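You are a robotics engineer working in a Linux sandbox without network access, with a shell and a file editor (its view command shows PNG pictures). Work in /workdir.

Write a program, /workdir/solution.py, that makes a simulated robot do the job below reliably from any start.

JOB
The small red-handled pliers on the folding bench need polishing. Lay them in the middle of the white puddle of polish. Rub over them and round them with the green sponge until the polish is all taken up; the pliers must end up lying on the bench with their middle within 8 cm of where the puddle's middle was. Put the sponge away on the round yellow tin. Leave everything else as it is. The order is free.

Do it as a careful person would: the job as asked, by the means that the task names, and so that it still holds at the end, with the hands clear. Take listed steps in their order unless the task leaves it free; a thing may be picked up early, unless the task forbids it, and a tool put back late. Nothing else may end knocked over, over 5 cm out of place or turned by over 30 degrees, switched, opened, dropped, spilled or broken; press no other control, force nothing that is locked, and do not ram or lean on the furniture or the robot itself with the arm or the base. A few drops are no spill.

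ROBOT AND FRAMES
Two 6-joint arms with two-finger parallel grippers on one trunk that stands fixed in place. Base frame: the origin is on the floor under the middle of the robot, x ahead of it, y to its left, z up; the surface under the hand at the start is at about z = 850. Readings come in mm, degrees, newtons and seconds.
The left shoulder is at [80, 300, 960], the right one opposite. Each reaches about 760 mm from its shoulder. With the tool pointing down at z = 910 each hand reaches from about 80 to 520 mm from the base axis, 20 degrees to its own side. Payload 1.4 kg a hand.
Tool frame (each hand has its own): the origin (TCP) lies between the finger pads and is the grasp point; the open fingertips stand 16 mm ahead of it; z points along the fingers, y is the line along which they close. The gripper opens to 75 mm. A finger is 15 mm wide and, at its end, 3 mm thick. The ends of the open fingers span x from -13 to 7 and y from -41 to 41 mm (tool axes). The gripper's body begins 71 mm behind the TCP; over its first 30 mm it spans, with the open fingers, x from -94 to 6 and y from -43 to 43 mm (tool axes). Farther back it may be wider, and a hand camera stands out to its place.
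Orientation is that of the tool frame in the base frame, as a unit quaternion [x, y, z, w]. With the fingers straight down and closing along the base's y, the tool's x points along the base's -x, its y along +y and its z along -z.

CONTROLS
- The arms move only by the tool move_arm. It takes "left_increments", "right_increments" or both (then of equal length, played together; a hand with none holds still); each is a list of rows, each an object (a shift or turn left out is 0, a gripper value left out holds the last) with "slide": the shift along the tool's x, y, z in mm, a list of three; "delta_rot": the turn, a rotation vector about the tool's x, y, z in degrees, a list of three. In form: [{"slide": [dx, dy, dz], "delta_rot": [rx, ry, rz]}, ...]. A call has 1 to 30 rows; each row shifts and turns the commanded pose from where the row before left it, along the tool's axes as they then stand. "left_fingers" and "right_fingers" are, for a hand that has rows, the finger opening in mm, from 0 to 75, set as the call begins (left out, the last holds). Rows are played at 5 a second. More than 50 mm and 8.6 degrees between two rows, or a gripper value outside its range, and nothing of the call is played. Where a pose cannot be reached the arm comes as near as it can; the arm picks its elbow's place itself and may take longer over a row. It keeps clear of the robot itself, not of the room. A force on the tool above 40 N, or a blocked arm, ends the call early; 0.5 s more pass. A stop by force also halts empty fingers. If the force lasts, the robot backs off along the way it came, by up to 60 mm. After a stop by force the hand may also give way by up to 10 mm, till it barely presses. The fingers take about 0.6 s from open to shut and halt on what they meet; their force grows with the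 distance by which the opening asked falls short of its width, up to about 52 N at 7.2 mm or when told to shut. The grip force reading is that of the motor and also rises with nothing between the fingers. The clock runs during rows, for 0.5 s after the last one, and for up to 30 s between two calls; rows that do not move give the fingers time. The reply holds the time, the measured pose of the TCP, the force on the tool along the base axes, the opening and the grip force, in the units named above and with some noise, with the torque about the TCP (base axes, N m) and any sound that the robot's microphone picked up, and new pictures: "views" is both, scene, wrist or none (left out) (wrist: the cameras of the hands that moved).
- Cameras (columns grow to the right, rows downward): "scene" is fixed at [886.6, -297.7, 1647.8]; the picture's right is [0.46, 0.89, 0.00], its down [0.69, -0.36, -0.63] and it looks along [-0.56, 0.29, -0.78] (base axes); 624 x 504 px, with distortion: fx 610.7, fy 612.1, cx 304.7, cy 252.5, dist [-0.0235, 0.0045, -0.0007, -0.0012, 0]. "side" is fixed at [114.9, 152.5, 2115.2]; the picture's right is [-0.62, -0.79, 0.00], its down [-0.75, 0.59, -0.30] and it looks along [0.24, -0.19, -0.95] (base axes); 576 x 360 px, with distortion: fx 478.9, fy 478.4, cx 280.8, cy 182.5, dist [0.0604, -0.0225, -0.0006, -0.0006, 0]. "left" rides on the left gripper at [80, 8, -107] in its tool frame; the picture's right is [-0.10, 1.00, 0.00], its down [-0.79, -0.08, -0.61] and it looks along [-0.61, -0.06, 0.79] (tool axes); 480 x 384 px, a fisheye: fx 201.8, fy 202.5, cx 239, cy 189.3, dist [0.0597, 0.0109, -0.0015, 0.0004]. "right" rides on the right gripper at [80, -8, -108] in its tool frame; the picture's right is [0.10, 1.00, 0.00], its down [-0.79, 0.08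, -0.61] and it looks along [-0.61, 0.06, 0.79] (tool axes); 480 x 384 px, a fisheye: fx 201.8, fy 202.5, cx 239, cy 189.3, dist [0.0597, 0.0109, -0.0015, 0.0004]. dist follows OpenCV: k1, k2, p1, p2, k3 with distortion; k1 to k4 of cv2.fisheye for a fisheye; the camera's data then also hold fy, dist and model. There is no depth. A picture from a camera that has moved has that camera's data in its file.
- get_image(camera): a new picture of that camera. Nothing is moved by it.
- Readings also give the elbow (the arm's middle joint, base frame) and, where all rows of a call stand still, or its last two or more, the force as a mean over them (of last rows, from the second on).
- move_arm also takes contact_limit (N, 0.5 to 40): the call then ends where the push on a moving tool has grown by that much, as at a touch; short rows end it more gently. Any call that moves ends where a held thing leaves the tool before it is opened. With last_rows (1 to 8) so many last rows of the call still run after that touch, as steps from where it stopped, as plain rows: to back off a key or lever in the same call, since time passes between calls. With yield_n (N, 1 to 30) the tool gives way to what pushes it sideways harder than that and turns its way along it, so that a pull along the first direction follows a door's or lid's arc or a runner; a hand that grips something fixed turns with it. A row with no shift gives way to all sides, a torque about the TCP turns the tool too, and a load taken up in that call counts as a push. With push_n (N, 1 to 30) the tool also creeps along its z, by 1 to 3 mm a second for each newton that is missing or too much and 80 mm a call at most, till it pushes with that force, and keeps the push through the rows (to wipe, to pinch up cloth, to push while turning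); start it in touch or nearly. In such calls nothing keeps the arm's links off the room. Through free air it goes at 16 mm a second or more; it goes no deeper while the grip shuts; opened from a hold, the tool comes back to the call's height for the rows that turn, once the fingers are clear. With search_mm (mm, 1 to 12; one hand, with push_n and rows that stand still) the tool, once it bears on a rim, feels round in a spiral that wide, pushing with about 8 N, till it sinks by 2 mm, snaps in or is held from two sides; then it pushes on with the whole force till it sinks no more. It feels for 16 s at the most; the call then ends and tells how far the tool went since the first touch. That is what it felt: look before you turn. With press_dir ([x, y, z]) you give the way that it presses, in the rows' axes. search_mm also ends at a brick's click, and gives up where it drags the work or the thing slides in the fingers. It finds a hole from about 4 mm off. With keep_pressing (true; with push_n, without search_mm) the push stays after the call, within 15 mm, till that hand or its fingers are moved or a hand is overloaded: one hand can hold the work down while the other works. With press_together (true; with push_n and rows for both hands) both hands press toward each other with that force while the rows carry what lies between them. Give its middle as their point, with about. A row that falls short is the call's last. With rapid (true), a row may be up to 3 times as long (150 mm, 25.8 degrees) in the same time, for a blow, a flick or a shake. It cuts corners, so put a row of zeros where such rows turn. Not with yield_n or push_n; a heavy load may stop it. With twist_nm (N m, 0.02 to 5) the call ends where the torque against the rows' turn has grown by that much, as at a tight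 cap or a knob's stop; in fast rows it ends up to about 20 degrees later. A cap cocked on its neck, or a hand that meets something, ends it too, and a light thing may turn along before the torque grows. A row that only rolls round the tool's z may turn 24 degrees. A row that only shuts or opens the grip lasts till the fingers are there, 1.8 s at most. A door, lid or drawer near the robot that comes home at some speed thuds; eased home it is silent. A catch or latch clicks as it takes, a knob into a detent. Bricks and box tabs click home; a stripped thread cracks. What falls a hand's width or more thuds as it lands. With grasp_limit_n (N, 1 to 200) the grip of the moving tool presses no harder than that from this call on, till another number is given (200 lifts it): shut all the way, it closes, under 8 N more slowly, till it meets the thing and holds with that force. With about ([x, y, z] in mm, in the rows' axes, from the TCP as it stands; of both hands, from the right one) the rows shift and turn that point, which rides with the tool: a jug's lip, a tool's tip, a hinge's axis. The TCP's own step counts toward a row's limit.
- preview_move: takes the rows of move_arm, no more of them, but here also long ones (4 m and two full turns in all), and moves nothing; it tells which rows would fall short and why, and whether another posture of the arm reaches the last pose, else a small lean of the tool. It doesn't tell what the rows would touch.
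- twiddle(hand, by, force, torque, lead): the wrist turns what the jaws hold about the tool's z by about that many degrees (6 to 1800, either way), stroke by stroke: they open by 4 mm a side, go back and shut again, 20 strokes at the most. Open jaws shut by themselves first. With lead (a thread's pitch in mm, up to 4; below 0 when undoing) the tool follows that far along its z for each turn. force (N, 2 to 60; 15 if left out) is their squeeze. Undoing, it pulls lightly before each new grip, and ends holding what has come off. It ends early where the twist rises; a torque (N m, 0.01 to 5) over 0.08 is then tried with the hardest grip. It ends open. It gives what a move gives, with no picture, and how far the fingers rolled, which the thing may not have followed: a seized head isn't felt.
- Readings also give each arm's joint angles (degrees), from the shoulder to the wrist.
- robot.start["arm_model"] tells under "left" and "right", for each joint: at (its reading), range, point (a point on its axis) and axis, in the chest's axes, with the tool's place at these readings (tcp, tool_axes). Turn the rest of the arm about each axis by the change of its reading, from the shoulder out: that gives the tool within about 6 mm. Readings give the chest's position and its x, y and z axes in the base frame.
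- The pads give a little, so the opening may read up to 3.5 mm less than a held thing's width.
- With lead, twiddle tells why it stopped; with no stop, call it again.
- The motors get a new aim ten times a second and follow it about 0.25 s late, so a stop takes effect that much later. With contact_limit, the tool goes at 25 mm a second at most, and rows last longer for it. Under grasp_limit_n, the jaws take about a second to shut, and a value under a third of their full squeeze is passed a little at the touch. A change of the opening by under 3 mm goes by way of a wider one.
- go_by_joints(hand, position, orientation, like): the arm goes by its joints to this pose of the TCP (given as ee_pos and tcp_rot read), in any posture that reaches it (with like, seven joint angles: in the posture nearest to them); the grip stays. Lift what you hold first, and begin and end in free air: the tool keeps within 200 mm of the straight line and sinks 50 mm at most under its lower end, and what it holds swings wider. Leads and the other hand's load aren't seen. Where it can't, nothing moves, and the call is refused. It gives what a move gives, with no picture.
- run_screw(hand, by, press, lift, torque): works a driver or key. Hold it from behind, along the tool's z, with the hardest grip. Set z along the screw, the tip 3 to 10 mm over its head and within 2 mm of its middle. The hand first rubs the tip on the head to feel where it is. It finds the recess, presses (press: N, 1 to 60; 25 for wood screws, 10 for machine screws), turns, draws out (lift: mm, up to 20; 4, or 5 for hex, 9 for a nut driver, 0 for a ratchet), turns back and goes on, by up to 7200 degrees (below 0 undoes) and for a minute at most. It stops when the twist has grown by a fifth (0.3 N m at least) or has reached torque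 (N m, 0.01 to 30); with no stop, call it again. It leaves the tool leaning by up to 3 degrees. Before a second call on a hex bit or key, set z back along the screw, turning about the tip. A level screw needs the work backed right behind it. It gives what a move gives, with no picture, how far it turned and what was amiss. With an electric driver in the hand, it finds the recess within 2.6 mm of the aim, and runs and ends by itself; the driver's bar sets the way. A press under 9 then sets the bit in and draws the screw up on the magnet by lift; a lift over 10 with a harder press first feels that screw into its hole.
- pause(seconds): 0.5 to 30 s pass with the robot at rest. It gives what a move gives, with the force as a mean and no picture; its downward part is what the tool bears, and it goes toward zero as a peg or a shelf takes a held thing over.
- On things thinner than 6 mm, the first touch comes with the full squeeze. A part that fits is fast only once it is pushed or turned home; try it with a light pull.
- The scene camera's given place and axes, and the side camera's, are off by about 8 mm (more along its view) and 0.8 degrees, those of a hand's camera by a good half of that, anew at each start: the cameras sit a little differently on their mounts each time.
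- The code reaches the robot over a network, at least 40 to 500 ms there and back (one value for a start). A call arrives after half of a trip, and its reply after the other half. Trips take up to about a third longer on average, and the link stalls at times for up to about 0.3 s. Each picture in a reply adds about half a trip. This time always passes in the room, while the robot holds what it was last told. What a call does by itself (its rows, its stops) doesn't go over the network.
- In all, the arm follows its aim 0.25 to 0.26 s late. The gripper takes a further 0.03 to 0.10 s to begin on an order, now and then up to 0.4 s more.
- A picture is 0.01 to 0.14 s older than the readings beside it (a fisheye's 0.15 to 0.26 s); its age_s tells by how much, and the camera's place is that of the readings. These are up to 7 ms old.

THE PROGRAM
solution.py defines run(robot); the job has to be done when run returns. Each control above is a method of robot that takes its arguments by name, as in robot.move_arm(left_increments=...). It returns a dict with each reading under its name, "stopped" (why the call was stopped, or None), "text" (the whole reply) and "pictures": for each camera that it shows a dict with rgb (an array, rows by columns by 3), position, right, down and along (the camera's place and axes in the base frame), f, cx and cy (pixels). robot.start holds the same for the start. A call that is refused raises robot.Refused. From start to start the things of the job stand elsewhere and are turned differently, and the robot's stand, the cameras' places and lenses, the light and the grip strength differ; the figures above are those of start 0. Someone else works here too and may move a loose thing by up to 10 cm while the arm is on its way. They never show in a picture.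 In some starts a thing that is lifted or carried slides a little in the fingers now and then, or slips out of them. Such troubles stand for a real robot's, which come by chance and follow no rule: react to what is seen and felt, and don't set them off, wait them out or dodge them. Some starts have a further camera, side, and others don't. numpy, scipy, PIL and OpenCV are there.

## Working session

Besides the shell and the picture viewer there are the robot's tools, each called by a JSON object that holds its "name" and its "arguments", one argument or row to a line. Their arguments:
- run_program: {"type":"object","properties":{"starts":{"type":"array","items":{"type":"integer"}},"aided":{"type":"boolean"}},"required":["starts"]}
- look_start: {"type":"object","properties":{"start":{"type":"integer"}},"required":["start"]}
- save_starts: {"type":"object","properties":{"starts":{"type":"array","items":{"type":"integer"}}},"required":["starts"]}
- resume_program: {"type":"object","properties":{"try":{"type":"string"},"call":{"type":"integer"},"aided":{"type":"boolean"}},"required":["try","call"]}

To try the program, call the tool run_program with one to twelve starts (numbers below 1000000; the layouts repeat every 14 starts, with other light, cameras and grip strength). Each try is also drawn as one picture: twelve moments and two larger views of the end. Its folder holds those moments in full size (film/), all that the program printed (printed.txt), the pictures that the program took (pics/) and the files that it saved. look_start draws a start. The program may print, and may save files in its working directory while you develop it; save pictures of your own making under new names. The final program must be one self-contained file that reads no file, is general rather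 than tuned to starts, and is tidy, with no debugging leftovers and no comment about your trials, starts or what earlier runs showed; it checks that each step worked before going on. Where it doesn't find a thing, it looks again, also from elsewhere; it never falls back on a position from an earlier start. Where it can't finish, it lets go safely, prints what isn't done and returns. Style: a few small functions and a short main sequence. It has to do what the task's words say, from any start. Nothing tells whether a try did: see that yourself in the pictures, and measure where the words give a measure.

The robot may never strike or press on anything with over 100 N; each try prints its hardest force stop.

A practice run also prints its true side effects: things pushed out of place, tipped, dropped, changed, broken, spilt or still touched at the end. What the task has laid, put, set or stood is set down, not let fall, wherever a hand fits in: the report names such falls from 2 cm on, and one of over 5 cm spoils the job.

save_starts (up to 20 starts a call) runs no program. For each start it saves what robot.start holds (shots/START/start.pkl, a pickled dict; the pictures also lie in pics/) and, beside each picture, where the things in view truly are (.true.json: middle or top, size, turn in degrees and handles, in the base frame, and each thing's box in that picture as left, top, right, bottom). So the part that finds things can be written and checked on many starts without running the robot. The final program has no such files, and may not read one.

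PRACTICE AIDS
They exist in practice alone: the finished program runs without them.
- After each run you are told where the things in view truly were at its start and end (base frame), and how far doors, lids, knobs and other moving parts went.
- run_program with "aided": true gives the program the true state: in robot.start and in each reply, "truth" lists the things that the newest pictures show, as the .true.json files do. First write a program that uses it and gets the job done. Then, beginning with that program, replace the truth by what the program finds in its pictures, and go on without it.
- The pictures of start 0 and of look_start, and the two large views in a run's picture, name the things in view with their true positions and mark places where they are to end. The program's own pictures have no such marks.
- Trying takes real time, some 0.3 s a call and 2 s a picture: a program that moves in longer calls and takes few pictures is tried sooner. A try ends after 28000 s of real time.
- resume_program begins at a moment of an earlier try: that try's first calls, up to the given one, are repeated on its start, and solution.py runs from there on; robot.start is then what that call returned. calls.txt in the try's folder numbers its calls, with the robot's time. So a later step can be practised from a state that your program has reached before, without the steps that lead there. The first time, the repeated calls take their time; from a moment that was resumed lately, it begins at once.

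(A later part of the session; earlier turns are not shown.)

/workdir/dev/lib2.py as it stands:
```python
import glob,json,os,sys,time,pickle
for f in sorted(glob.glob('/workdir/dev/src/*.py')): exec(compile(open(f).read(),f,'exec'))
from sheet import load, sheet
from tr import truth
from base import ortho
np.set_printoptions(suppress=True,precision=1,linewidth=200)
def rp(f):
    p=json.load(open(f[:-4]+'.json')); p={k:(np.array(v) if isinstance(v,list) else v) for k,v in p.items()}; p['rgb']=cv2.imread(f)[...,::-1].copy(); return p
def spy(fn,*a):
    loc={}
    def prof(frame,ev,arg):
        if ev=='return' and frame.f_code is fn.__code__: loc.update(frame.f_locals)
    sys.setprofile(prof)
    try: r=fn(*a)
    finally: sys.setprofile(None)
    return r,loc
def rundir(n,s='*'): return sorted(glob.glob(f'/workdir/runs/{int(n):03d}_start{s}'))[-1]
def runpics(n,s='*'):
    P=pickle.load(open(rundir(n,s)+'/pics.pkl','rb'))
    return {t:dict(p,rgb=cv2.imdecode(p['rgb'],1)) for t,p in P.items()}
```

View /workdir/my/a.png

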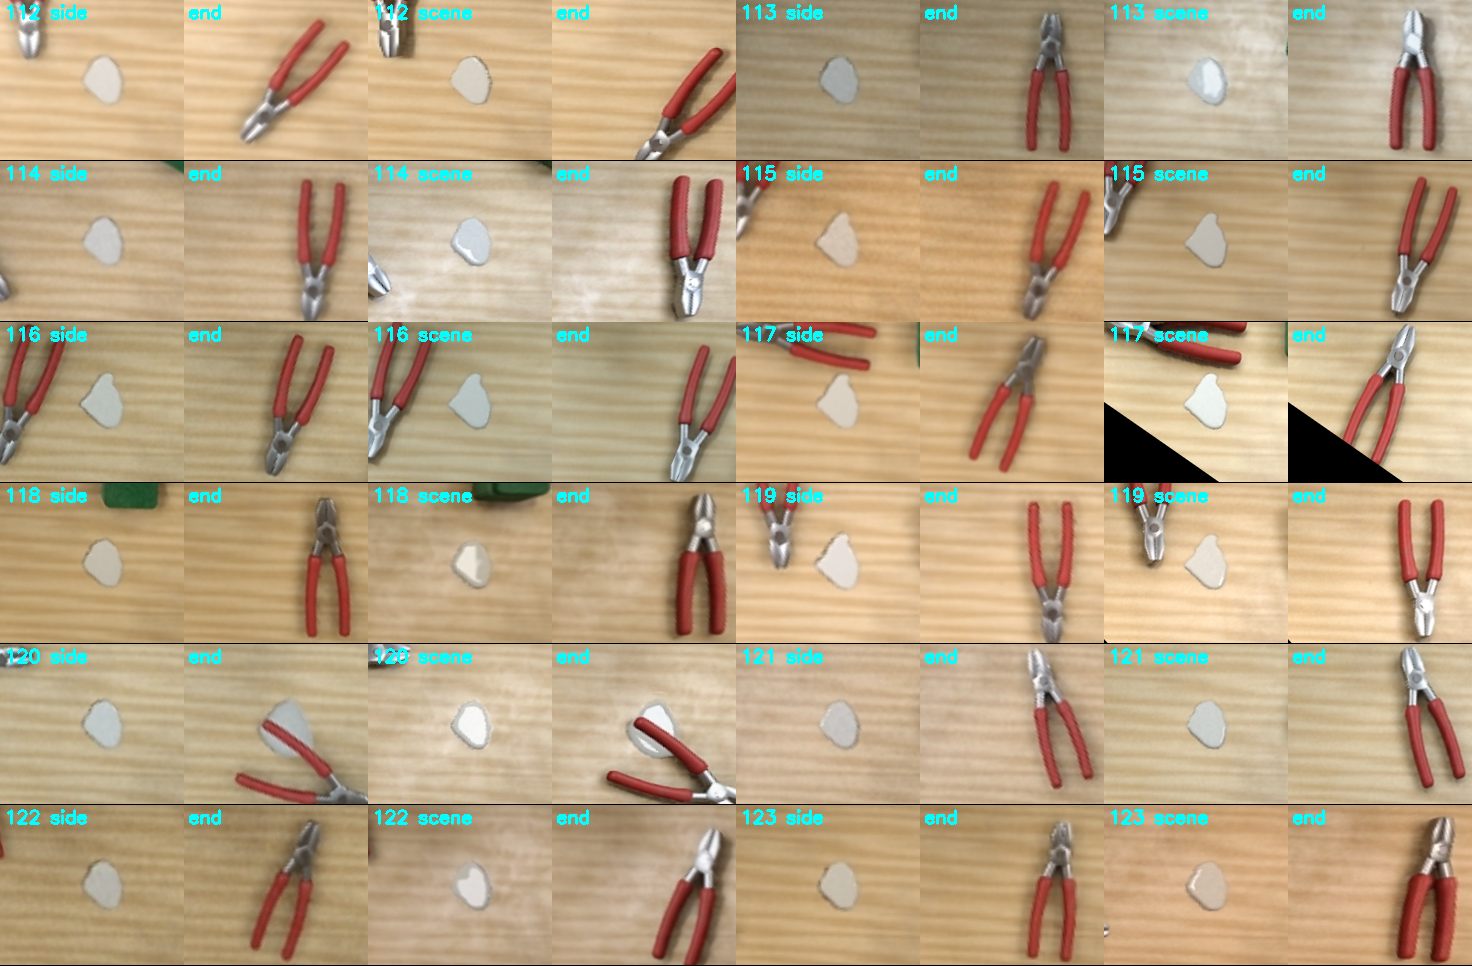

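{"name": "run_program", "arguments": {
  "starts": [124,125,126,127,128,129,130,131,132,133,134,135]
}}

```text
start 124: the program ran to its end; ended at 324 s after 159 calls; force stops 0; side effects: none; picture: runs/037_start124/film.png
truly, at the start (base frame, mm): pliers middle [409.0, -93.0, 858.0], turned -79.0 degrees; folding bench top [688.0, -250.0, 850.0], turned -90.0 degrees; sponge middle [396.0, 189.0, 866.0]; wax tin middle [638.0, 195.0, 859.0], turned -8.0 degrees; shoe middle [508.0, 431.0, 887.0], turned -90.0 degrees; shoe middle [508.0, 549.0, 887.0], turned -90.0 degrees; shoe dryer dial middle [738.0, 305.0, 914.0], turned to 0.0 degrees (shut 0.0, open 90.0); ironing pad middle [578.0, -650.0, 854.0], turned -90.0 degrees; tea towel middle [578.0, -653.0, 859.0], its own corners [[429.0, -456.0, 859.0], [429.0, -818.0, 862.0], [709.0, -837.0, 860.0], [708.0, -476.0, 865.0]], 100% lying open
truly, at the end (base frame, mm): pliers middle [526.0, 38.0, 858.0], turned 173.0 degrees; folding bench top [688.0, -250.0, 850.0], turned -90.0 degrees; sponge middle [644.0, 190.0, 884.0]; wax tin middle [639.0, 195.0, 859.0], turned -8.0 degrees; shoe middle [508.0, 431.0, 887.0], turned -90.0 degrees; shoe middle [508.0, 549.0, 887.0], turned -90.0 degrees
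truly, parts that move: shoe dryer dial turns from 0 (shut) to 90 (open) degrees: 0 at the start, 0 to 0 on the way, 0 at the end; shoe dryer lid turns from 0 (shut) to 100 (open) degrees: -0 at the start, -0 to -0 on the way, -0 at the end

start 125: the program ran to its end; ended at 341 s after 171 calls; force stops 0; side effects: none; picture: runs/037_start125/film.png
truly, at the start (base frame, mm): pliers middle [532.0, -227.0, 858.0], turned 36.0 degrees; folding bench top [688.0, -300.0, 850.0], turned -90.0 degrees; sponge middle [424.0, 138.0, 866.0]; wax tin middle [688.0, 138.0, 859.0], turned -31.0 degrees; shoe middle [508.0, 381.0, 887.0], turned -90.0 degrees; shoe middle [508.0, 499.0, 887.0], turned -90.0 degrees; shoe dryer dial middle [738.0, 255.0, 914.0], turned to 0.0 degrees (shut 0.0, open 90.0); ironing pad middle [578.0, -700.0, 854.0], turned -90.0 degrees; tea towel middle [578.0, -703.0, 859.0], its own corners [[429.0, -506.0, 859.0], [429.0, -868.0, 862.0], [709.0, -887.0, 860.0], [708.0, -526.0, 865.0]], 100% lying open
truly, at the end (base frame, mm): pliers middle [533.0, -22.0, 858.0], turned -20.0 degrees; folding bench top [688.0, -300.0, 850.0], turned -90.0 degrees; sponge middle [694.0, 136.0, 884.0]; wax tin middle [688.0, 138.0, 859.0], turned -31.0 degrees; shoe middle [508.0, 381.0, 887.0], turned -90.0 degrees; shoe middle [508.0, 499.0, 887.0], turned -90.0 degrees
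truly, parts that move: shoe dryer dial turns from 0 (shut) to 90 (open) degrees: 0 at the start, 0 to 0 on the way, 0 at the end; shoe dryer lid turns from 0 (shut) to 100 (open) degrees: -0 at the start, -0 to -0 on the way, -0 at the end

start 126: the program ran to its end; ended at 528 s after 205 calls; force stops 0; side effects: none; picture: runs/037_start126/film.png
truly, at the start (base frame, mm): pliers middle [454.0, -261.0, 858.0], turned 3.0 degrees; folding bench top [738.0, -400.0, 850.0], turned -90.0 degrees; sponge middle [462.0, 93.0, 866.0]; wax tin middle [687.0, 18.0, 859.0], turned 64.0 degrees; shoe middle [558.0, 281.0, 887.0], turned -90.0 degrees; shoe middle [558.0, 399.0, 887.0], turned -90.0 degrees; shoe dryer dial middle [788.0, 155.0, 914.0], turned to 0.0 degrees (shut 0.0, open 90.0)
truly, at the end (base frame, mm): pliers middle [570.0, -161.0, 858.0], turned -40.0 degrees; folding bench top [738.0, -400.0, 850.0], turned -90.0 degrees; sponge middle [683.0, 22.0, 884.0]; wax tin middle [687.0, 18.0, 859.0], turned 64.0 degrees; shoe middle [558.0, 281.0, 887.0], turned -90.0 degrees; shoe middle [558.0, 399.0, 887.0], turned -90.0 degrees
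truly, parts that move: shoe dryer dial turns from 0 (shut) to 90 (open) degrees: 0 at the start, 0 to 0 on the way, 0 at the end; shoe dryer lid turns from 0 (shut) to 100 (open) degrees: -0 at the start, -0 to -0 on the way, -0 at the end

start 127: the program ran to its end; ended at 294 s after 158 calls; force stops 0; side effects: none; picture: runs/037_start127/film.png
truly, at the start (base frame, mm): pliers middle [404.0, -184.0, 858.0], turned -166.0 degrees; folding bench top [688.0, -250.0, 850.0], turned -90.0 degrees; sponge middle [474.0, 156.0, 866.0]; wax tin middle [594.0, 300.0, 859.0], turned 160.0 degrees; shoe middle [508.0, 431.0, 887.0], turned -90.0 degrees; shoe middle [508.0, 549.0, 887.0], turned -90.0 degrees; shoe dryer dial middle [738.0, 305.0, 914.0], turned to 0.0 degrees (shut 0.0, open 90.0); ironing pad middle [578.0, -650.0, 854.0], turned -90.0 degrees; tea towel middle [578.0, -653.0, 859.0], its own corners [[429.0, -456.0, 859.0], [429.0, -818.0, 862.0], [709.0, -837.0, 860.0], [708.0, -476.0, 865.0]], 100% lying open
truly, at the end (base frame, mm): pliers middle [531.0, 41.0, 858.0], turned 169.0 degrees; folding bench top [688.0, -250.0, 850.0], turned -90.0 degrees; sponge middle [602.0, 296.0, 884.0]; wax tin middle [594.0, 300.0, 859.0], turned 160.0 degrees; shoe middle [508.0, 431.0, 887.0], turned -90.0 degrees; shoe middle [508.0, 549.0, 887.0], turned -90.0 degrees
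truly, parts that move: shoe dryer dial turns from 0 (shut) to 90 (open) degrees: 0 at the start, 0 to 0 on the way, 0 at the end; shoe dryer lid turns from 0 (shut) to 100 (open) degrees: -0 at the start, -0 to -0 on the way, -0 at the end

start 128: the program ran to its end; ended at 423 s after 185 calls; force stops 0; side effects: none; picture: runs/037_start128/film.png
truly, at the start (base frame, mm): pliers middle [525.0, -188.0, 858.0], turned 39.0 degrees; folding bench top [688.0, -250.0, 850.0], turned -90.0 degrees; sponge middle [381.0, 97.0, 866.0]; wax tin middle [613.0, 244.0, 859.0], turned -37.0 degrees; shoe middle [508.0, 431.0, 887.0], turned -90.0 degrees; shoe middle [508.0, 549.0, 887.0], turned -90.0 degrees; shoe dryer dial middle [738.0, 305.0, 914.0], turned to 0.0 degrees (shut 0.0, open 90.0); ironing pad middle [578.0, -650.0, 854.0], turned -90.0 degrees; tea towel middle [578.0, -653.0, 859.0], its own corners [[429.0, -456.0, 859.0], [429.0, -818.0, 862.0], [709.0, -837.0, 860.0], [708.0, -476.0, 865.0]], 100% lying open
truly, at the end (base frame, mm): pliers middle [529.0, 21.0, 858.0], turned -7.0 degrees; folding bench top [688.0, -250.0, 850.0], turned -90.0 degrees; sponge middle [620.0, 242.0, 884.0]; wax tin middle [613.0, 244.0, 859.0], turned -37.0 degrees; shoe middle [508.0, 431.0, 887.0], turned -90.0 degrees; shoe middle [508.0, 549.0, 887.0], turned -90.0 degrees
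truly, parts that move: shoe dryer dial turns from 0 (shut) to 90 (open) degrees: 0 at the start, 0 to 0 on the way, 0 at the end; shoe dryer lid turns from 0 (shut) to 100 (open) degrees: -0 at the start, -0 to -0 on the way, -0 at the end
Trouble: the right hand does not find the pliers.
Trouble: the pliers slipped out of the right hand.

start 129: the program ran to its end; ended at 460 s after 209 calls; force stops 0; side effects: none; picture: runs/037_start129/film.png
truly, at the start (base frame, mm): pliers middle [428.0, -176.0, 858.0], turned -18.0 degrees; folding bench top [688.0, -300.0, 850.0], turned -90.0 degrees; sponge middle [433.0, 175.0, 866.0]; wax tin middle [613.0, 130.0, 859.0], turned 59.0 degrees; shoe middle [508.0, 381.0, 887.0], turned -90.0 degrees; shoe middle [508.0, 499.0, 887.0], turned -90.0 degrees; shoe dryer dial middle [738.0, 255.0, 914.0], turned to 0.0 degrees (shut 0.0, open 90.0); ironing pad middle [578.0, -700.0, 854.0], turned -90.0 degrees; tea towel middle [578.0, -703.0, 859.0], its own corners [[429.0, -506.0, 859.0], [429.0, -868.0, 862.0], [709.0, -887.0, 860.0], [708.0, -526.0, 865.0]], 100% lying open
truly, at the end (base frame, mm): pliers middle [501.0, -110.0, 858.0], turned -17.0 degrees; folding bench top [688.0, -300.0, 850.0], turned -90.0 degrees; sponge middle [614.0, 128.0, 884.0]; wax tin middle [613.0, 130.0, 859.0], turned 59.0 degrees; shoe middle [508.0, 381.0, 887.0], turned -90.0 degrees; shoe middle [508.0, 499.0, 887.0], turned -90.0 degrees
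truly, parts that move: shoe dryer dial turns from 0 (shut) to 90 (open) degrees: 0 at the start, 0 to 0 on the way, 0 at the end; shoe dryer lid turns from 0 (shut) to 100 (open) degrees: -0 at the start, -0 to -0 on the way, -0 at the end
Trouble: the pliers slipped out of the right hand.
Trouble: the pliers slipped out of the right hand.

start 130: the program ran to its end; ended at 423 s after 176 calls; force stops 0; side effects: none; picture: runs/037_start130/film.png
truly, at the start (base frame, mm): pliers middle [504.0, -169.0, 858.0], turned -20.0 degrees; folding bench top [688.0, -300.0, 850.0], turned -90.0 degrees; sponge middle [389.0, 161.0, 866.0]; wax tin middle [569.0, 119.0, 859.0], turned 100.0 degrees; shoe middle [508.0, 381.0, 887.0], turned -90.0 degrees; shoe middle [508.0, 499.0, 887.0], turned -90.0 degrees; shoe dryer dial middle [738.0, 255.0, 914.0], turned to 0.0 degrees (shut 0.0, open 90.0); ironing pad middle [578.0, -700.0, 854.0], turned -90.0 degrees; tea towel middle [578.0, -703.0, 859.0], its own corners [[429.0, -506.0, 859.0], [429.0, -868.0, 862.0], [709.0, -887.0, 860.0], [708.0, -526.0, 865.0]], 100% lying open
truly, at the end (base frame, mm): pliers middle [528.0, -25.0, 858.0], turned -15.0 degrees; folding bench top [688.0, -300.0, 850.0], turned -90.0 degrees; sponge middle [565.0, 120.0, 884.0]; wax tin middle [569.0, 119.0, 859.0], turned 100.0 degrees; shoe middle [508.0, 381.0, 887.0], turned -90.0 degrees; shoe middle [508.0, 499.0, 887.0], turned -90.0 degrees
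truly, parts that move: shoe dryer dial turns from 0 (shut) to 90 (open) degrees: 0 at the start, 0 to 0 on the way, 0 at the end

start 131: the program ran to its end; ended at 488 s after 193 calls; force stops 0; side effects: none; picture: runs/037_start131/film.png
truly, at the start (base frame, mm): pliers middle [425.0, -103.0, 858.0], turned -100.0 degrees; folding bench top [688.0, -300.0, 850.0], turned -90.0 degrees; sponge middle [431.0, 83.0, 866.0]; wax tin middle [515.0, 200.0, 859.0], turned 6.0 degrees; shoe middle [508.0, 381.0, 887.0], turned -90.0 degrees; shoe middle [508.0, 499.0, 887.0], turned -90.0 degrees; shoe dryer dial middle [738.0, 255.0, 914.0], turned to 0.0 degrees (shut 0.0, open 90.0); ironing pad middle [578.0, -700.0, 854.0], turned -90.0 degrees; tea towel middle [578.0, -703.0, 859.0], its own corners [[429.0, -506.0, 859.0], [429.0, -868.0, 862.0], [709.0, -887.0, 860.0], [708.0, -526.0, 865.0]], 100% lying open
truly, at the end (base frame, mm): pliers middle [505.0, -80.0, 858.0], turned 159.0 degrees; folding bench top [688.0, -300.0, 850.0], turned -90.0 degrees; sponge middle [526.0, 198.0, 884.0]; wax tin middle [516.0, 200.0, 859.0], turned 6.0 degrees; shoe middle [508.0, 381.0, 887.0], turned -90.0 degrees; shoe middle [508.0, 499.0, 887.0], turned -90.0 degrees
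truly, parts that move: shoe dryer dial turns from 0 (shut) to 90 (open) degrees: 0 at the start, 0 to 0 on the way, 0 at the end; shoe dryer lid turns from 0 (shut) to 100 (open) degrees: -0 at the start, -0 to -0 on the way, -0 at the end
Trouble: the pliers slipped out of the right hand.

start 132: the program ran to its end; ended at 312 s after 159 calls; force stops 0; side effects: none; picture: runs/037_start132/film.png
truly, at the start (base frame, mm): pliers middle [446.0, -265.0, 858.0], turned -167.0 degrees; folding bench top [688.0, -250.0, 850.0], turned -90.0 degrees; sponge middle [395.0, 20.0, 866.0]; wax tin middle [545.0, 241.0, 859.0], turned 117.0 degrees; shoe middle [508.0, 431.0, 887.0], turned -90.0 degrees; shoe middle [508.0, 549.0, 887.0], turned -90.0 degrees; shoe dryer dial middle [738.0, 305.0, 914.0], turned to 0.0 degrees (shut 0.0, open 90.0); ironing pad middle [578.0, -650.0, 854.0], turned -90.0 degrees; tea towel middle [578.0, -653.0, 859.0], its own corners [[429.0, -456.0, 859.0], [429.0, -818.0, 862.0], [709.0, -837.0, 860.0], [708.0, -476.0, 865.0]], 100% lying open
truly, at the end (base frame, mm): pliers middle [526.0, 49.0, 858.0], turned 174.0 degrees; folding bench top [688.0, -250.0, 850.0], turned -90.0 degrees; sponge middle [551.0, 240.0, 884.0]; wax tin middle [545.0, 241.0, 859.0], turned 117.0 degrees; shoe middle [508.0, 431.0, 887.0], turned -90.0 degrees; shoe middle [508.0, 549.0, 887.0], turned -90.0 degrees
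truly, parts that move: shoe dryer dial turns from 0 (shut) to 90 (open) degrees: 0 at the start, 0 to 0 on the way, 0 at the end; shoe dryer lid turns from 0 (shut) to 100 (open) degrees: -0 at the start, -0 to -0 on the way, -0 at the end

start 133: the program ran to its end; ended at 287 s after 156 calls; force stops 0; side effects: none; picture: runs/037_start133/film.png
truly, at the start (base frame, mm): pliers middle [433.0, -94.0, 858.0], turned 2.0 degrees; folding bench top [688.0, -250.0, 850.0], turned -90.0 degrees; sponge middle [483.0, 139.0, 866.0]; wax tin middle [684.0, 131.0, 859.0], turned 46.0 degrees; shoe middle [508.0, 431.0, 887.0], turned -90.0 degrees; shoe middle [508.0, 549.0, 887.0], turned -90.0 degrees; shoe dryer dial middle [738.0, 305.0, 914.0], turned to 0.0 degrees (shut 0.0, open 90.0); ironing pad middle [578.0, -650.0, 854.0], turned -90.0 degrees; tea towel middle [578.0, -653.0, 859.0], its own corners [[429.0, -456.0, 859.0], [429.0, -818.0, 862.0], [709.0, -837.0, 860.0], [708.0, -476.0, 865.0]], 100% lying open
truly, at the end (base frame, mm): pliers middle [526.0, 22.0, 858.0], turned -4.0 degrees; folding bench top [688.0, -250.0, 850.0], turned -90.0 degrees; sponge middle [685.0, 133.0, 884.0]; wax tin middle [684.0, 131.0, 859.0], turned 46.0 degrees; shoe middle [508.0, 431.0, 887.0], turned -90.0 degrees; shoe middle [508.0, 549.0, 887.0], turned -90.0 degrees
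truly, parts that move: shoe dryer dial turns from 0 (shut) to 90 (open) degrees: 0 at the start, 0 to 0 on the way, 0 at the end; shoe dryer lid turns from 0 (shut) to 100 (open) degrees: -0 at the start, -0 to -0 on the way, -0 at the end

start 134: the program ran to its end; ended at 371 s after 166 calls; force stops 0; side effects: none; picture: runs/037_start134/film.png
truly, at the start (base frame, mm): pliers middle [494.0, -184.0, 858.0], turned 92.0 degrees; folding bench top [738.0, -250.0, 850.0], turned -90.0 degrees; sponge middle [436.0, 196.0, 866.0]; wax tin middle [570.0, 276.0, 859.0], turned 26.0 degrees; shoe middle [558.0, 431.0, 887.0], turned -90.0 degrees; shoe middle [558.0, 549.0, 887.0], turned -90.0 degrees; shoe dryer dial middle [788.0, 305.0, 914.0], turned to 0.0 degrees (shut 0.0, open 90.0); ironing pad middle [628.0, -650.0, 854.0], turned -90.0 degrees; tea towel middle [628.0, -653.0, 859.0], its own corners [[479.0, -456.0, 859.0], [479.0, -818.0, 862.0], [759.0, -837.0, 860.0], [758.0, -476.0, 865.0]], 100% lying open
truly, at the end (base frame, mm): pliers middle [571.0, 26.0, 858.0], turned -2.0 degrees; folding bench top [738.0, -250.0, 850.0], turned -90.0 degrees; sponge middle [578.0, 274.0, 884.0]; wax tin middle [570.0, 276.0, 859.0], turned 25.0 degrees; shoe middle [558.0, 431.0, 887.0], turned -90.0 degrees; shoe middle [558.0, 549.0, 887.0], turned -90.0 degrees
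truly, parts that move: shoe dryer dial turns from 0 (shut) to 90 (open) degrees: 0 at the start, 0 to 0 on the way, 0 at the end; shoe dryer lid turns from 0 (shut) to 100 (open) degrees: -0 at the start, -0 to -0 on the way, -0 at the end

start 135: the program ran to its end; ended at 334 s after 163 calls; force stops 0; side effects: none; picture: runs/037_start135/film.png
truly, at the start (base frame, mm): pliers middle [548.0, -188.0, 858.0], turned -116.0 degrees; folding bench top [688.0, -200.0, 850.0], turned -90.0 degrees; sponge middle [507.0, 209.0, 866.0]; wax tin middle [561.0, 339.0, 859.0], turned 59.0 degrees; shoe middle [508.0, 481.0, 887.0], turned -90.0 degrees; shoe middle [508.0, 599.0, 887.0], turned -90.0 degrees; shoe dryer dial middle [738.0, 355.0, 914.0], turned to 0.0 degrees (shut 0.0, open 90.0); ironing pad middle [578.0, -600.0, 854.0], turned -90.0 degrees; tea towel middle [578.0, -603.0, 859.0], its own corners [[429.0, -406.0, 859.0], [429.0, -768.0, 862.0], [709.0, -787.0, 860.0], [708.0, -426.0, 865.0]], 100% lying open
truly, at the end (base frame, mm): pliers middle [514.0, 93.0, 858.0], turned -168.0 degrees; folding bench top [688.0, -200.0, 850.0], turned -90.0 degrees; sponge middle [564.0, 343.0, 884.0]; wax tin middle [561.0, 339.0, 859.0], turned 58.0 degrees; shoe middle [508.0, 481.0, 887.0], turned -90.0 degrees; shoe middle [508.0, 599.0, 887.0], turned -90.0 degrees; ironing pad middle [578.0, -600.0, 854.0], turned -90.0 degrees; tea towel middle [578.0, -603.0, 859.0], its own corners [[429.0, -406.0, 859.0], [429.0, -768.0, 862.0], [709.0, -787.0, 860.0], [708.0, -426.0, 865.0]], 100% lying open
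truly, parts that move: shoe dryer dial turns from 0 (shut) to 90 (open) degrees: 0 at the start, 0 to 0 on the way, 0 at the end; shoe dryer lid turns from 0 (shut) to 100 (open) degrees: -0 at the start, -0 to -0 on the way, -0 at the end
```

```bash
cd /workdir/dev; cat ends2.py; python3 ends2.py 37; ls -la /workdir/my/a.png; md5sum /workdir/solution.py; wc /workdir/solution.py
```

```text
from lib2 import *
from t_pud import true_pud
ims=[];lab=[]
for d in [d for n in sys.argv[1:] for d in sorted(glob.glob(f'/workdir/runs/{int(n):03d}_start*'))]:
    s=int(d.split('start')[1])
    for c in ('side','scene'):
        F=sorted(glob.glob(d+f'/pics/*_{c}.png'))
        if not F: ims+=[np.zeros((9,9,3),np.uint8)]*2; lab+=['','']; continue
        p0,p1=rp(F[1]),rp(F[-1]); q=find_puddle(p0); x,y=true_pud(s) if q is None else q[:2]
        for p in (p0,p1): ims.append(ortho(p,850,x-100,x+100,y-130,y+100,1.25))
        lab+=[f'{s} {c}','end']
sheet(ims,8,'/workdir/my/a.png',lab)
-rw-r--r-- 1 agent agent 1677961 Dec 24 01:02 /workdir/my/a.png
366408f816627e6096d809ad44440445  /workdir/solution.py
  985  6197 50169 /workdir/solution.py
```

View /workdir/my/a.png

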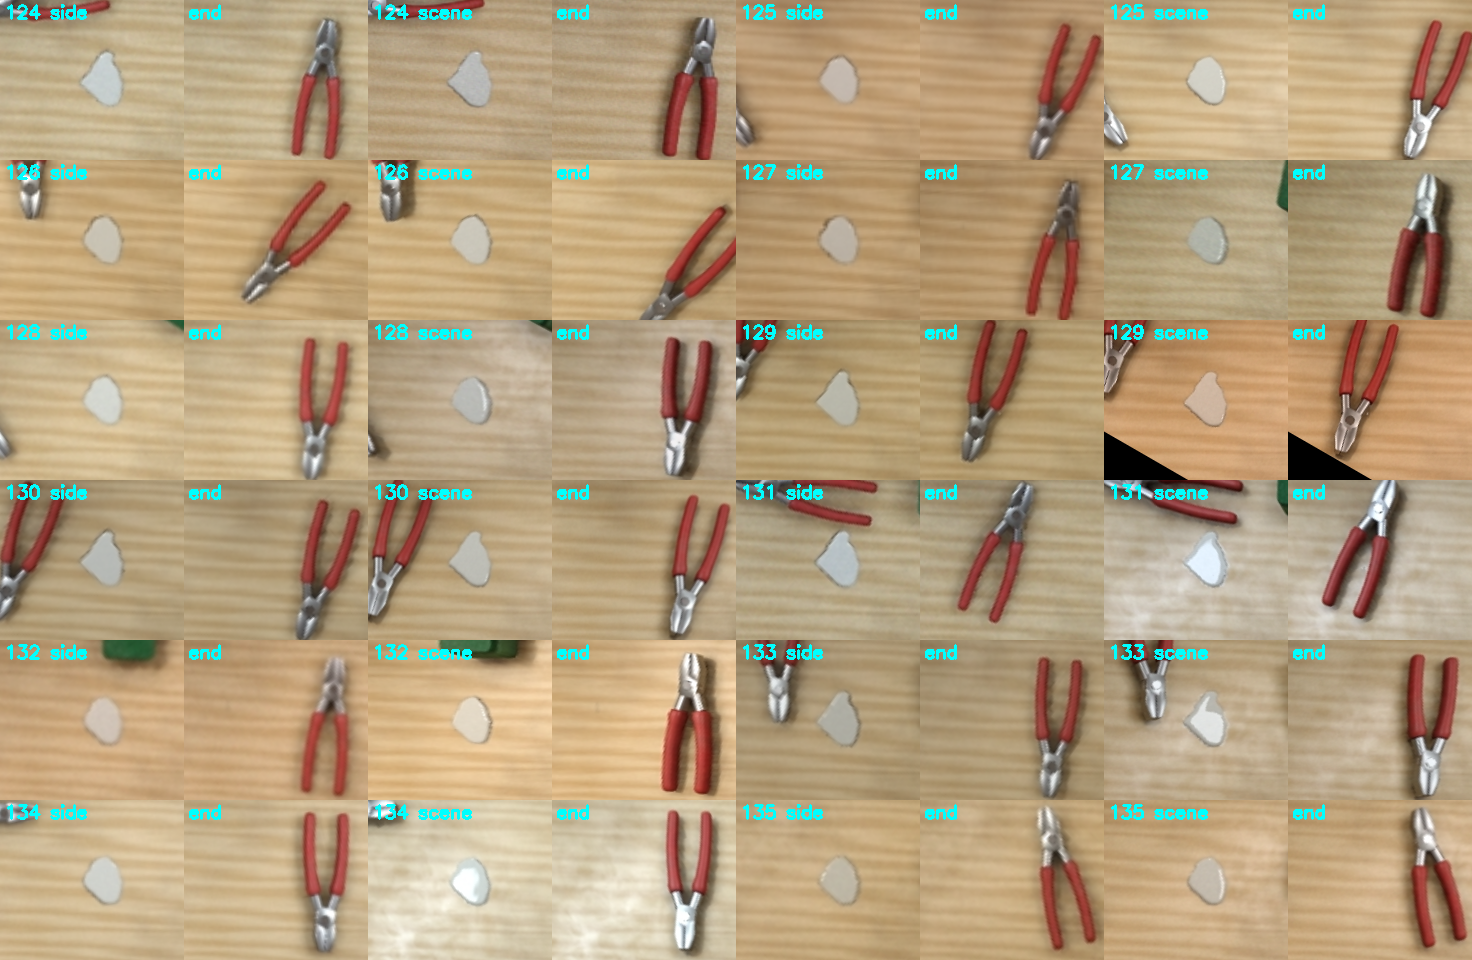

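```bash
cd /workdir; sed -n 1,330p solution.py
```

```text
"""Lay the pliers in the polish, rub it up with the sponge, put the sponge on the tin.

The fixed cameras tell where the things lie; each hand sets its readings right by what its
own camera shows of them. One hand lays and steadies the pliers, the other works the sponge.
Units: mm, degrees, newtons.
"""
from functools import partial
from itertools import product
from typing import NamedTuple

import cv2
import numpy as np
from scipy import ndimage as ndi
from scipy.optimize import least_squares, minimize
from scipy.spatial.transform import Rotation as Rot

BENCH = 850.0
SPONGE_SIZE = (96.0, 66.0, 32.0)
TIN_RADIUS, TIN_HEIGHT = 40.0, 18.0
PLIERS_HEIGHT = 16.0
FINGERTIPS = np.array([[7.0, -39.0, 14.5], [7.0, 39.0, 14.5]])  # open, in the tool frame
WOOD = np.array([210.0, 170.0, 120.0])  # pictures are balanced to give the bench this colour
CELL = 2.0  # side of a cell of the plan view
GRID = np.stack(np.meshgrid(np.arange(260, 820, CELL), np.arange(-500, 500, CELL), indexing="ij"), -1)
UP = np.array([0.0, 0.0, 1.0])
STILL = {"slide": [0, 0, 0]}


class Failed(Exception):
    """A step did not work."""


# ---------------------------------------------------------------- geometry

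def at(point, z):
    return np.array([point[0], point[1], z])


def heading(yaw):
    return np.array([np.cos(np.radians(yaw)), np.sin(np.radians(yaw)), 0.0])


def bearing(vector):
    return np.degrees(np.arctan2(vector[1], vector[0]))


def wrap(angle, period=360.0):
    return (angle + period / 2) % period - period / 2


def apart(a, b):
    return np.linalg.norm(np.asarray(a)[..., :2] - np.asarray(b)[..., :2], axis=-1)


def attitude(yaw, pitch, lean):
    """Tool axes: from straight down, the fingers pitch forward toward yaw and lean to its left."""
    return Rot.from_euler("ZXY", [yaw, lean, 180 - pitch], degrees=True).as_matrix()


def raised(pose, by):
    return pose + [0, 0, by, 0, 0, 0]


class Grip(NamedTuple):
    """How a hand takes a thing: the TCP behind and above its middle, the hand's angles to it, a shift to its left."""
    back: float
    above: float
    turn: float
    pitch: float
    lean: float = 0.0
    aside: float = 0.0

    def pose(self, middle, yaw):
        """The hand's pose (x, y, z, yaw, pitch, lean) when the thing lies so."""
        tcp = middle - self.back * heading(yaw) + self.aside * heading(yaw + 90) + self.above * UP
        return np.r_[tcp, yaw + self.turn, self.pitch, self.lean]


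# ---------------------------------------------------------------- seeing

def project(pic, points):
    """Pixels at which points of the base frame show in a picture."""
    d, k = points - pic["position"], pic["dist"]
    x, y, z = d @ pic["right"], d @ pic["down"], d @ pic["along"]
    if pic["model"] == "fisheye":
        r = np.hypot(x, y) + 1e-9
        t = np.arctan2(r, z)
        s = t * np.polyval([*k[3::-1], 1], t * t) / r
        u, v = x * s, y * s
    else:
        x, y = x / np.maximum(z, 1), y / np.maximum(z, 1)
        r2 = np.minimum(x * x + y * y, 1.5)
        s = np.polyval([k[4], k[1], k[0], 1], r2)
        u = x * s + 2 * k[2] * x * y + k[3] * (r2 + 2 * x * x)
        v = y * s + 2 * k[3] * x * y + k[2] * (r2 + 2 * y * y)
    return np.stack([pic["f"] * u + pic["cx"], pic["fy"] * v + pic["cy"]], -1)


def rays(pic, pixels):
    """Directions in the base frame along which pixels look."""
    lens = np.array([[pic["f"], 0, pic["cx"]], [0, pic["fy"], pic["cy"]], [0, 0, 1]])
    undo = cv2.fisheye.undistortPoints if pic["model"] == "fisheye" else cv2.undistortPoints
    n = undo(np.array(pixels, float).reshape(-1, 1, 2), lens, np.array(pic["dist"], float))[:, 0]
    d = n[:, :1] * pic["right"] + n[:, 1:] * pic["down"] + pic["along"]
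    return d / np.linalg.norm(d, axis=1, keepdims=True)


def sample(plane, points):
    """Values of a plan-view array at points of the bench."""
    cells = (np.asarray(points)[..., :2] - GRID[0, 0]) / CELL
    return ndi.map_coordinates(plane, np.moveaxis(np.atleast_2d(cells), -1, 0), output=float, order=1, mode="nearest")


def blobs(mask, least):
    """The connected parts of a mask that have at least so many cells."""
    labels, _ = ndi.label(mask)
    return [labels == i for i, n in enumerate(np.bincount(labels.ravel())) if i and n >= least]


def grown(mask, by):
    return ndi.distance_transform_edt(~mask) * CELL <= by if mask.any() else mask


def is_green(rgb):
    r, g, b = np.moveaxis(rgb, -1, 0)
    return (g > 1.06 * r + 3) & (g > 1.15 * b + 3)


def is_yellow(rgb):
    r, g, b = np.moveaxis(rgb, -1, 0)
    return (b < 0.58 * g) & (g > 0.75 * r) & (g < r)


def is_amber(rgb):
    r, g, b = np.moveaxis(rgb, -1, 0)
    return (b < 0.5 * g) & (g > 0.62 * r) & (g < 0.9 * r) & (r > 80)


class PlanView:
    """A picture redrawn from above at a height over the bench, and sorted by colour."""

    def __init__(self, pic, height=0.0):
        points = np.dstack([GRID, np.full(GRID.shape[:2], BENCH + height)])
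        uv = project(pic, points).astype(np.float32)
        self.seen = ((uv > 1) & (uv < np.array(pic["rgb"].shape[1::-1]) - 2)).all(-1)
        self.seen = ndi.binary_erosion(self.seen, iterations=5)
        if pic["model"] == "fisheye":
            self.seen &= apart(uv, [pic["cx"], pic["cy"]]) < 1.18 * pic["f"]
            self.seen &= apart(GRID, pic["position"]) < 4 * (pic["position"][2] - BENCH)
        rgb = cv2.remap(pic["rgb"], uv, None, cv2.INTER_LINEAR, borderMode=cv2.BORDER_REPLICATE)
        rgb = cv2.GaussianBlur(rgb.astype(np.float32), (0, 0), 0.6) + 1
        warm = self.seen & (rgb[..., 0] > 1.15 * rgb[..., 2]) & (rgb[..., 1] > np.maximum(1.1 * rgb[..., 2], 60))
        self.gain = WOOD / np.median(rgb[warm], axis=0) if warm.sum() > 200 else np.ones(3)
        self.burnt, rgb = rgb > 250, rgb * self.gain
        r, g, b = np.moveaxis(rgb, -1, 0)
        r = np.maximum(r, self.burnt[..., 0] * g * WOOD[0] / WOOD[1])  # overexposed red is made up from green
        self.light = np.log(g / WOOD[1])
        self.pale = np.log(b / r * WOOD[0] / WOOD[2])  # 0 on wood, above on white, below on yellow
        self.red = self.seen & (r > 1.8 * g) & (r > 50) & (g < 1.7 * b)
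        self.green = self.seen & is_green(rgb)
        self.wood = self.seen & (abs(self.pale + 0.15) < 0.45) & (self.light > -1) & (abs(r / g - 1.3) < 0.25)

    def above_bench(self, plane):
        """A plane of the view less what the bare bench round each cell has."""
        coarse = np.where(self.wood, plane, np.nan)[::4, ::4]
        if np.isnan(coarse).all():
            return plane
        nearest = ndi.distance_transform_edt(np.isnan(coarse), return_distances=False, return_indices=True)
        return plane - cv2.resize(ndi.median_filter(coarse[tuple(nearest)], 15), plane.shape[::-1])


def find_room(pics, own):
    """Plan view of how far it is to the nearest thing on the bench, leaving out those at the job's own places."""
    wood = np.any([PlanView(pic).wood for pic in pics], axis=0)
    edge = GRID[np.argmax(wood[:, 150:350].mean(1) > 0.6), 0, 0]
    clear = np.any([wood, GRID[..., 0] < edge + 25, *(apart(GRID, place) < 80 for place in own)], axis=0)
    return ndi.distance_transform_edt(~ndi.binary_opening(~clear, iterations=5)) * CELL


def find_puddle(pic):
    """Middle of the roundish white patch that has a sharp edge and bare bench all round."""
    view = PlanView(pic)
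    pale, light = view.above_bench(view.pale), view.above_bench(view.light)
    bare = view.wood & (abs(pale) < 0.12) & (abs(light) < 0.2)
    best, found = 0.04, None
    for level in (0.08, 0.12, 0.18, 0.26, 0.36):
        white = ndi.binary_opening(view.seen & (pale > level) & (light > -0.35), iterations=3)
        for blob in blobs(white, 900 / CELL ** 2):
            radius = ndi.distance_transform_edt(blob).max()
            if not 15 < radius * CELL < 40 or blob.sum() > 1.8 * np.pi * radius ** 2 or np.median(light[blob]) < 0:
                continue
            middle, edge = GRID[blob].mean(0), GRID[blob & ~ndi.binary_erosion(blob)]
            out = 7 * (edge - middle) / apart(edge, middle)[:, None]
            step = sample(view.pale, edge - out) - sample(view.pale, edge + out)
            score = np.percentile(step, 20) - 0.5 * (1 - bare[grown(blob, 45) & ~grown(blob, 6)].mean())
            if score > best:
                best, found = score, at(middle, BENCH)
    return found


def find_polish(pic, area, metal):
    """Points of the bench that show polish: pale patches wholly within an area, away from metal and glare."""
    view = PlanView(pic)
    grey = view.seen & (np.minimum(view.pale, view.above_bench(view.pale)) > 0.16)
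    grey &= ~grown(view.green, 6) & ~ndi.binary_closing(view.red, iterations=2)
    if pic["model"] != "fisheye":  # a hand's camera may show the metal off its place, so there it must be cut out whole
        grey &= ~metal
    grey, glare = ndi.binary_opening(grey), grown(ndi.binary_opening(view.burnt[..., 1] & (view.pale < 0.16)), 4)
    grey &= ~ndi.binary_propagation(grey & (metal | glare | ~area), mask=grey)
    return GRID[ndi.binary_opening(grey & (view.above_bench(view.light) > -0.4))]


def find_tin(pic):
    """Middle of the lid: an even yellow disc of the tin's size inside a metal rim."""
    view = PlanView(pic, TIN_HEIGHT)
    cells = np.moveaxis(np.indices(GRID.shape[:2])[::-1], 0, -1).astype(np.float32)

    def ring(plane, radius):
        shifts = [np.float32(radius / CELL * heading(a)[:2]) for a in range(0, 360, 15)]
        return np.array([cv2.remap(np.float32(plane), cells + s, None, cv2.INTER_LINEAR) for s in shifts])

    rim, lid = TIN_RADIUS - 1.5, TIN_RADIUS - 9
    pale, light = ring(view.pale, lid), ring(view.light, lid)
    step = ring(view.pale, rim) - pale + 0.5 * abs(ring(view.light, rim) - light)
    step *= ring(view.seen & ~view.red & ~view.green, lid) * (pale < 0.2) * (light > -0.7)
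    score = np.percentile(step, 30, axis=0) * (view.pale < 0.2) * (view.light > -0.7)
    score -= np.median(abs(pale - view.pale), axis=0)
    peak = GRID[np.unravel_index(score.argmax(), score.shape)]
    if score.max() < 0.14:
        return None
    return at(GRID[(score > 0.8 * score.max()) & (apart(GRID, peak) < 12)].mean(0), BENCH + TIN_HEIGHT)


def pliers_shape(spread, girth=1.0):
    """Points on the handles, just off them, on the head and beside it; x runs from the middle to the jaws."""
    x = np.linspace(-80, 12, 13)
    line = x + 1j * np.interp(x, [-86, -50, -20, 0, 15], [20.5, 21, 19, 16.5, 14.5])
    ends, out = line[[0, -1] * 4], np.array([-1, 1] * 4)
    on = np.r_[line + 3j * girth, line - 3j * girth, ends + 2 * out]
    off = np.r_[line + 4j + 7j * girth, line[:-3] - 4j - 7j * girth, ends + 10 * out]
    on, off = (45 + (p - 45) * np.exp(-0.5j * np.radians(spread)) for p in (on, off))
    head = np.arange(38, 80, 8)
    return [np.r_[p, p.conj()] for p in (on, off, head + 5j, head + 32j)]


def pliers_parts(middle, yaw, spread):
    """Points of the bench under the handles, and under the bare metal, of pliers that lie so."""
    parts = pliers_shape(spread)[0], np.arange(20, 85, 8)
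    return [middle[:2] + np.c_[p.real, p.imag] @ [heading(yaw)[:2], heading(yaw + 90)[:2]] for p in parts]


def guess_pliers(red, expected):
    """Groups of rough guesses at middle, yaw and spread: round the expected ones, or else for each red patch."""
    if expected:
        (x, y, _), yaw, spread = expected
        steps = range(-56, 57, 8)
        return [[(x + dx, y + dy, yaw + turn, spread) for dx, dy in product(steps, steps)] for turn in (-5, 5)]
    patches = (GRID[blob & red] for blob in blobs(grown(ndi.binary_opening(red), 20), 1000))
    return [[(*(cells.mean(0) + 33 * heading(yaw)[:2]), yaw, spread)
             for yaw, spread in product(range(quarter, quarter + 90, 10), (0, 20, 40))]
            for cells in patches if len(cells) * CELL ** 2 > 1000 for quarter in (0, 90, 180, 270)]


def find_pliers(pic, expected=None):
    """Middle of the pliers, the way their jaws point, and how far the handles are spread."""
    height = PLIERS_HEIGHT / 2
    view = PlanView(pic, height)
    metal = view.seen & ~view.red & ((view.pale > 0.25) | (view.light < -0.6))
    # How red or metallic each cell is; where the camera sees nothing, a little less than the pliers would give.
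    planes = [ndi.gaussian_filter(np.where(view.seen, mask, unseen), 1.5)
              for mask, unseen in ((view.red, 0.65), (view.red, 0.15), (metal, 0.55), (metal, 0))]
    foot, camera_height = complex(*pic["position"][:2]), pic["position"][2] - BENCH - height
    leeway = 60 if pic["model"] == "fisheye" else 2

    def middle_of(x):
        return foot + (complex(*x[:2]) - foot) * (1 - x[4] / camera_height)

    def misfit(x):
        """For a middle as shown, yaw and spread, and the height and slope that a misread camera pose lends them."""
        middle, turn, shares = middle_of(x), np.exp(1j * np.radians(x[2])), []
        girth = np.hypot(1, ((middle - foot) / turn).imag / camera_height)  # from the side the handles look thicker
        for plane, part in zip(planes, pliers_shape(abs(x[3]), girth)):
            reach = middle + part * turn - foot
            rise = x[4] + np.radians(x[5]) * (abs(reach) - abs(middle - foot))
            shown = foot + reach * camera_height / (camera_height - rise)
            shares.append(sample(plane, np.c_[shown.real, shown.imag]).mean())
        surprise = 0.4 * x[4] / leeway, x[5] / leeway, (abs(x[3]) - expected[2]) / 20 if expected else 0
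        return np.dot(shares, (-1, 1, -0.3, 0.3)) + np.dot(surprise, surprise)

    def refined(x, step):
        options = {"initial_simplex": np.vstack([x, x + step * np.eye(6)]), "xatol": 0.1, "fatol": 1e-3}
        return minimize(misfit, x, method="Nelder-Mead", options=options).x

    guesses = (min(np.pad(group, ((0, 0), (0, 2))), key=misfit) for group in guess_pliers(view.red, expected))
    fits = (refined(x + slide * np.r_[heading(x[2]), 0, 0, 0], 4)
            for x in (refined(guess, 6) for guess in guesses) for slide in ((-15, 0, 15) if expected else (0,)))
    best = min(fits, key=misfit, default=None)
    if best is None or misfit(best) > (-0.71 if expected else -0.75) or not sample(view.seen, best)[0]:
        return None
    middle = middle_of(best)
    return np.array([middle.real, middle.imag, BENCH + height + best[4]]), wrap(best[2]), abs(best[3])


def sponge_shape():
    """Points round the rounded corners of the sponge, about its middle."""
    half = np.array(SPONGE_SIZE) / 2
    corner = [at(half - 6, 0) + (6 - inset) * heading(a) + (half[2] - 2 + inset) * UP
              for a in (0, 30, 60, 90) for inset in (0, 2)]
    return np.vstack([np.array(corner) * signs for signs in product((-1, 1), repeat=3)])


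def fit_solid(pic, outline, shape, height):
    """Fit a convex shape with its middle at about a height to the rays of an outline: middle, yaw, two tilts."""
    axis = outline.mean(0) / np.linalg.norm(outline.mean(0))
    across = np.cross(axis, pic["down"]) / np.linalg.norm(np.cross(axis, pic["down"]))
    ways = np.array([heading(a)[:2] @ [across, np.cross(axis, across)] for a in range(0, 360, 5)])

    def extent(d):
        return pic["f"] * (d @ ways.T / (d @ axis)[:, None]).max(0)

    def misfit(x):
        points = Rot.from_euler("zxy", x[3:], degrees=True).apply(shape) + x[:3]
        return np.r_[(extent(points - pic["position"]) - seen) / 2, (x[2] - height) / leeway, x[4:] / leeway]

    seen, leeway = extent(outline) + 0.9, 4.5 if pic["model"] == "fisheye" else 0.5
    middle = pic["position"] + axis * (height - pic["position"][2]) / min(axis[2], -0.05)
    return min((least_squares(misfit, [*middle, yaw, 0, 0], loss="soft_l1", max_nfev=25)
                for yaw in (0, 60, 120)), key=lambda fit: fit.cost)
```

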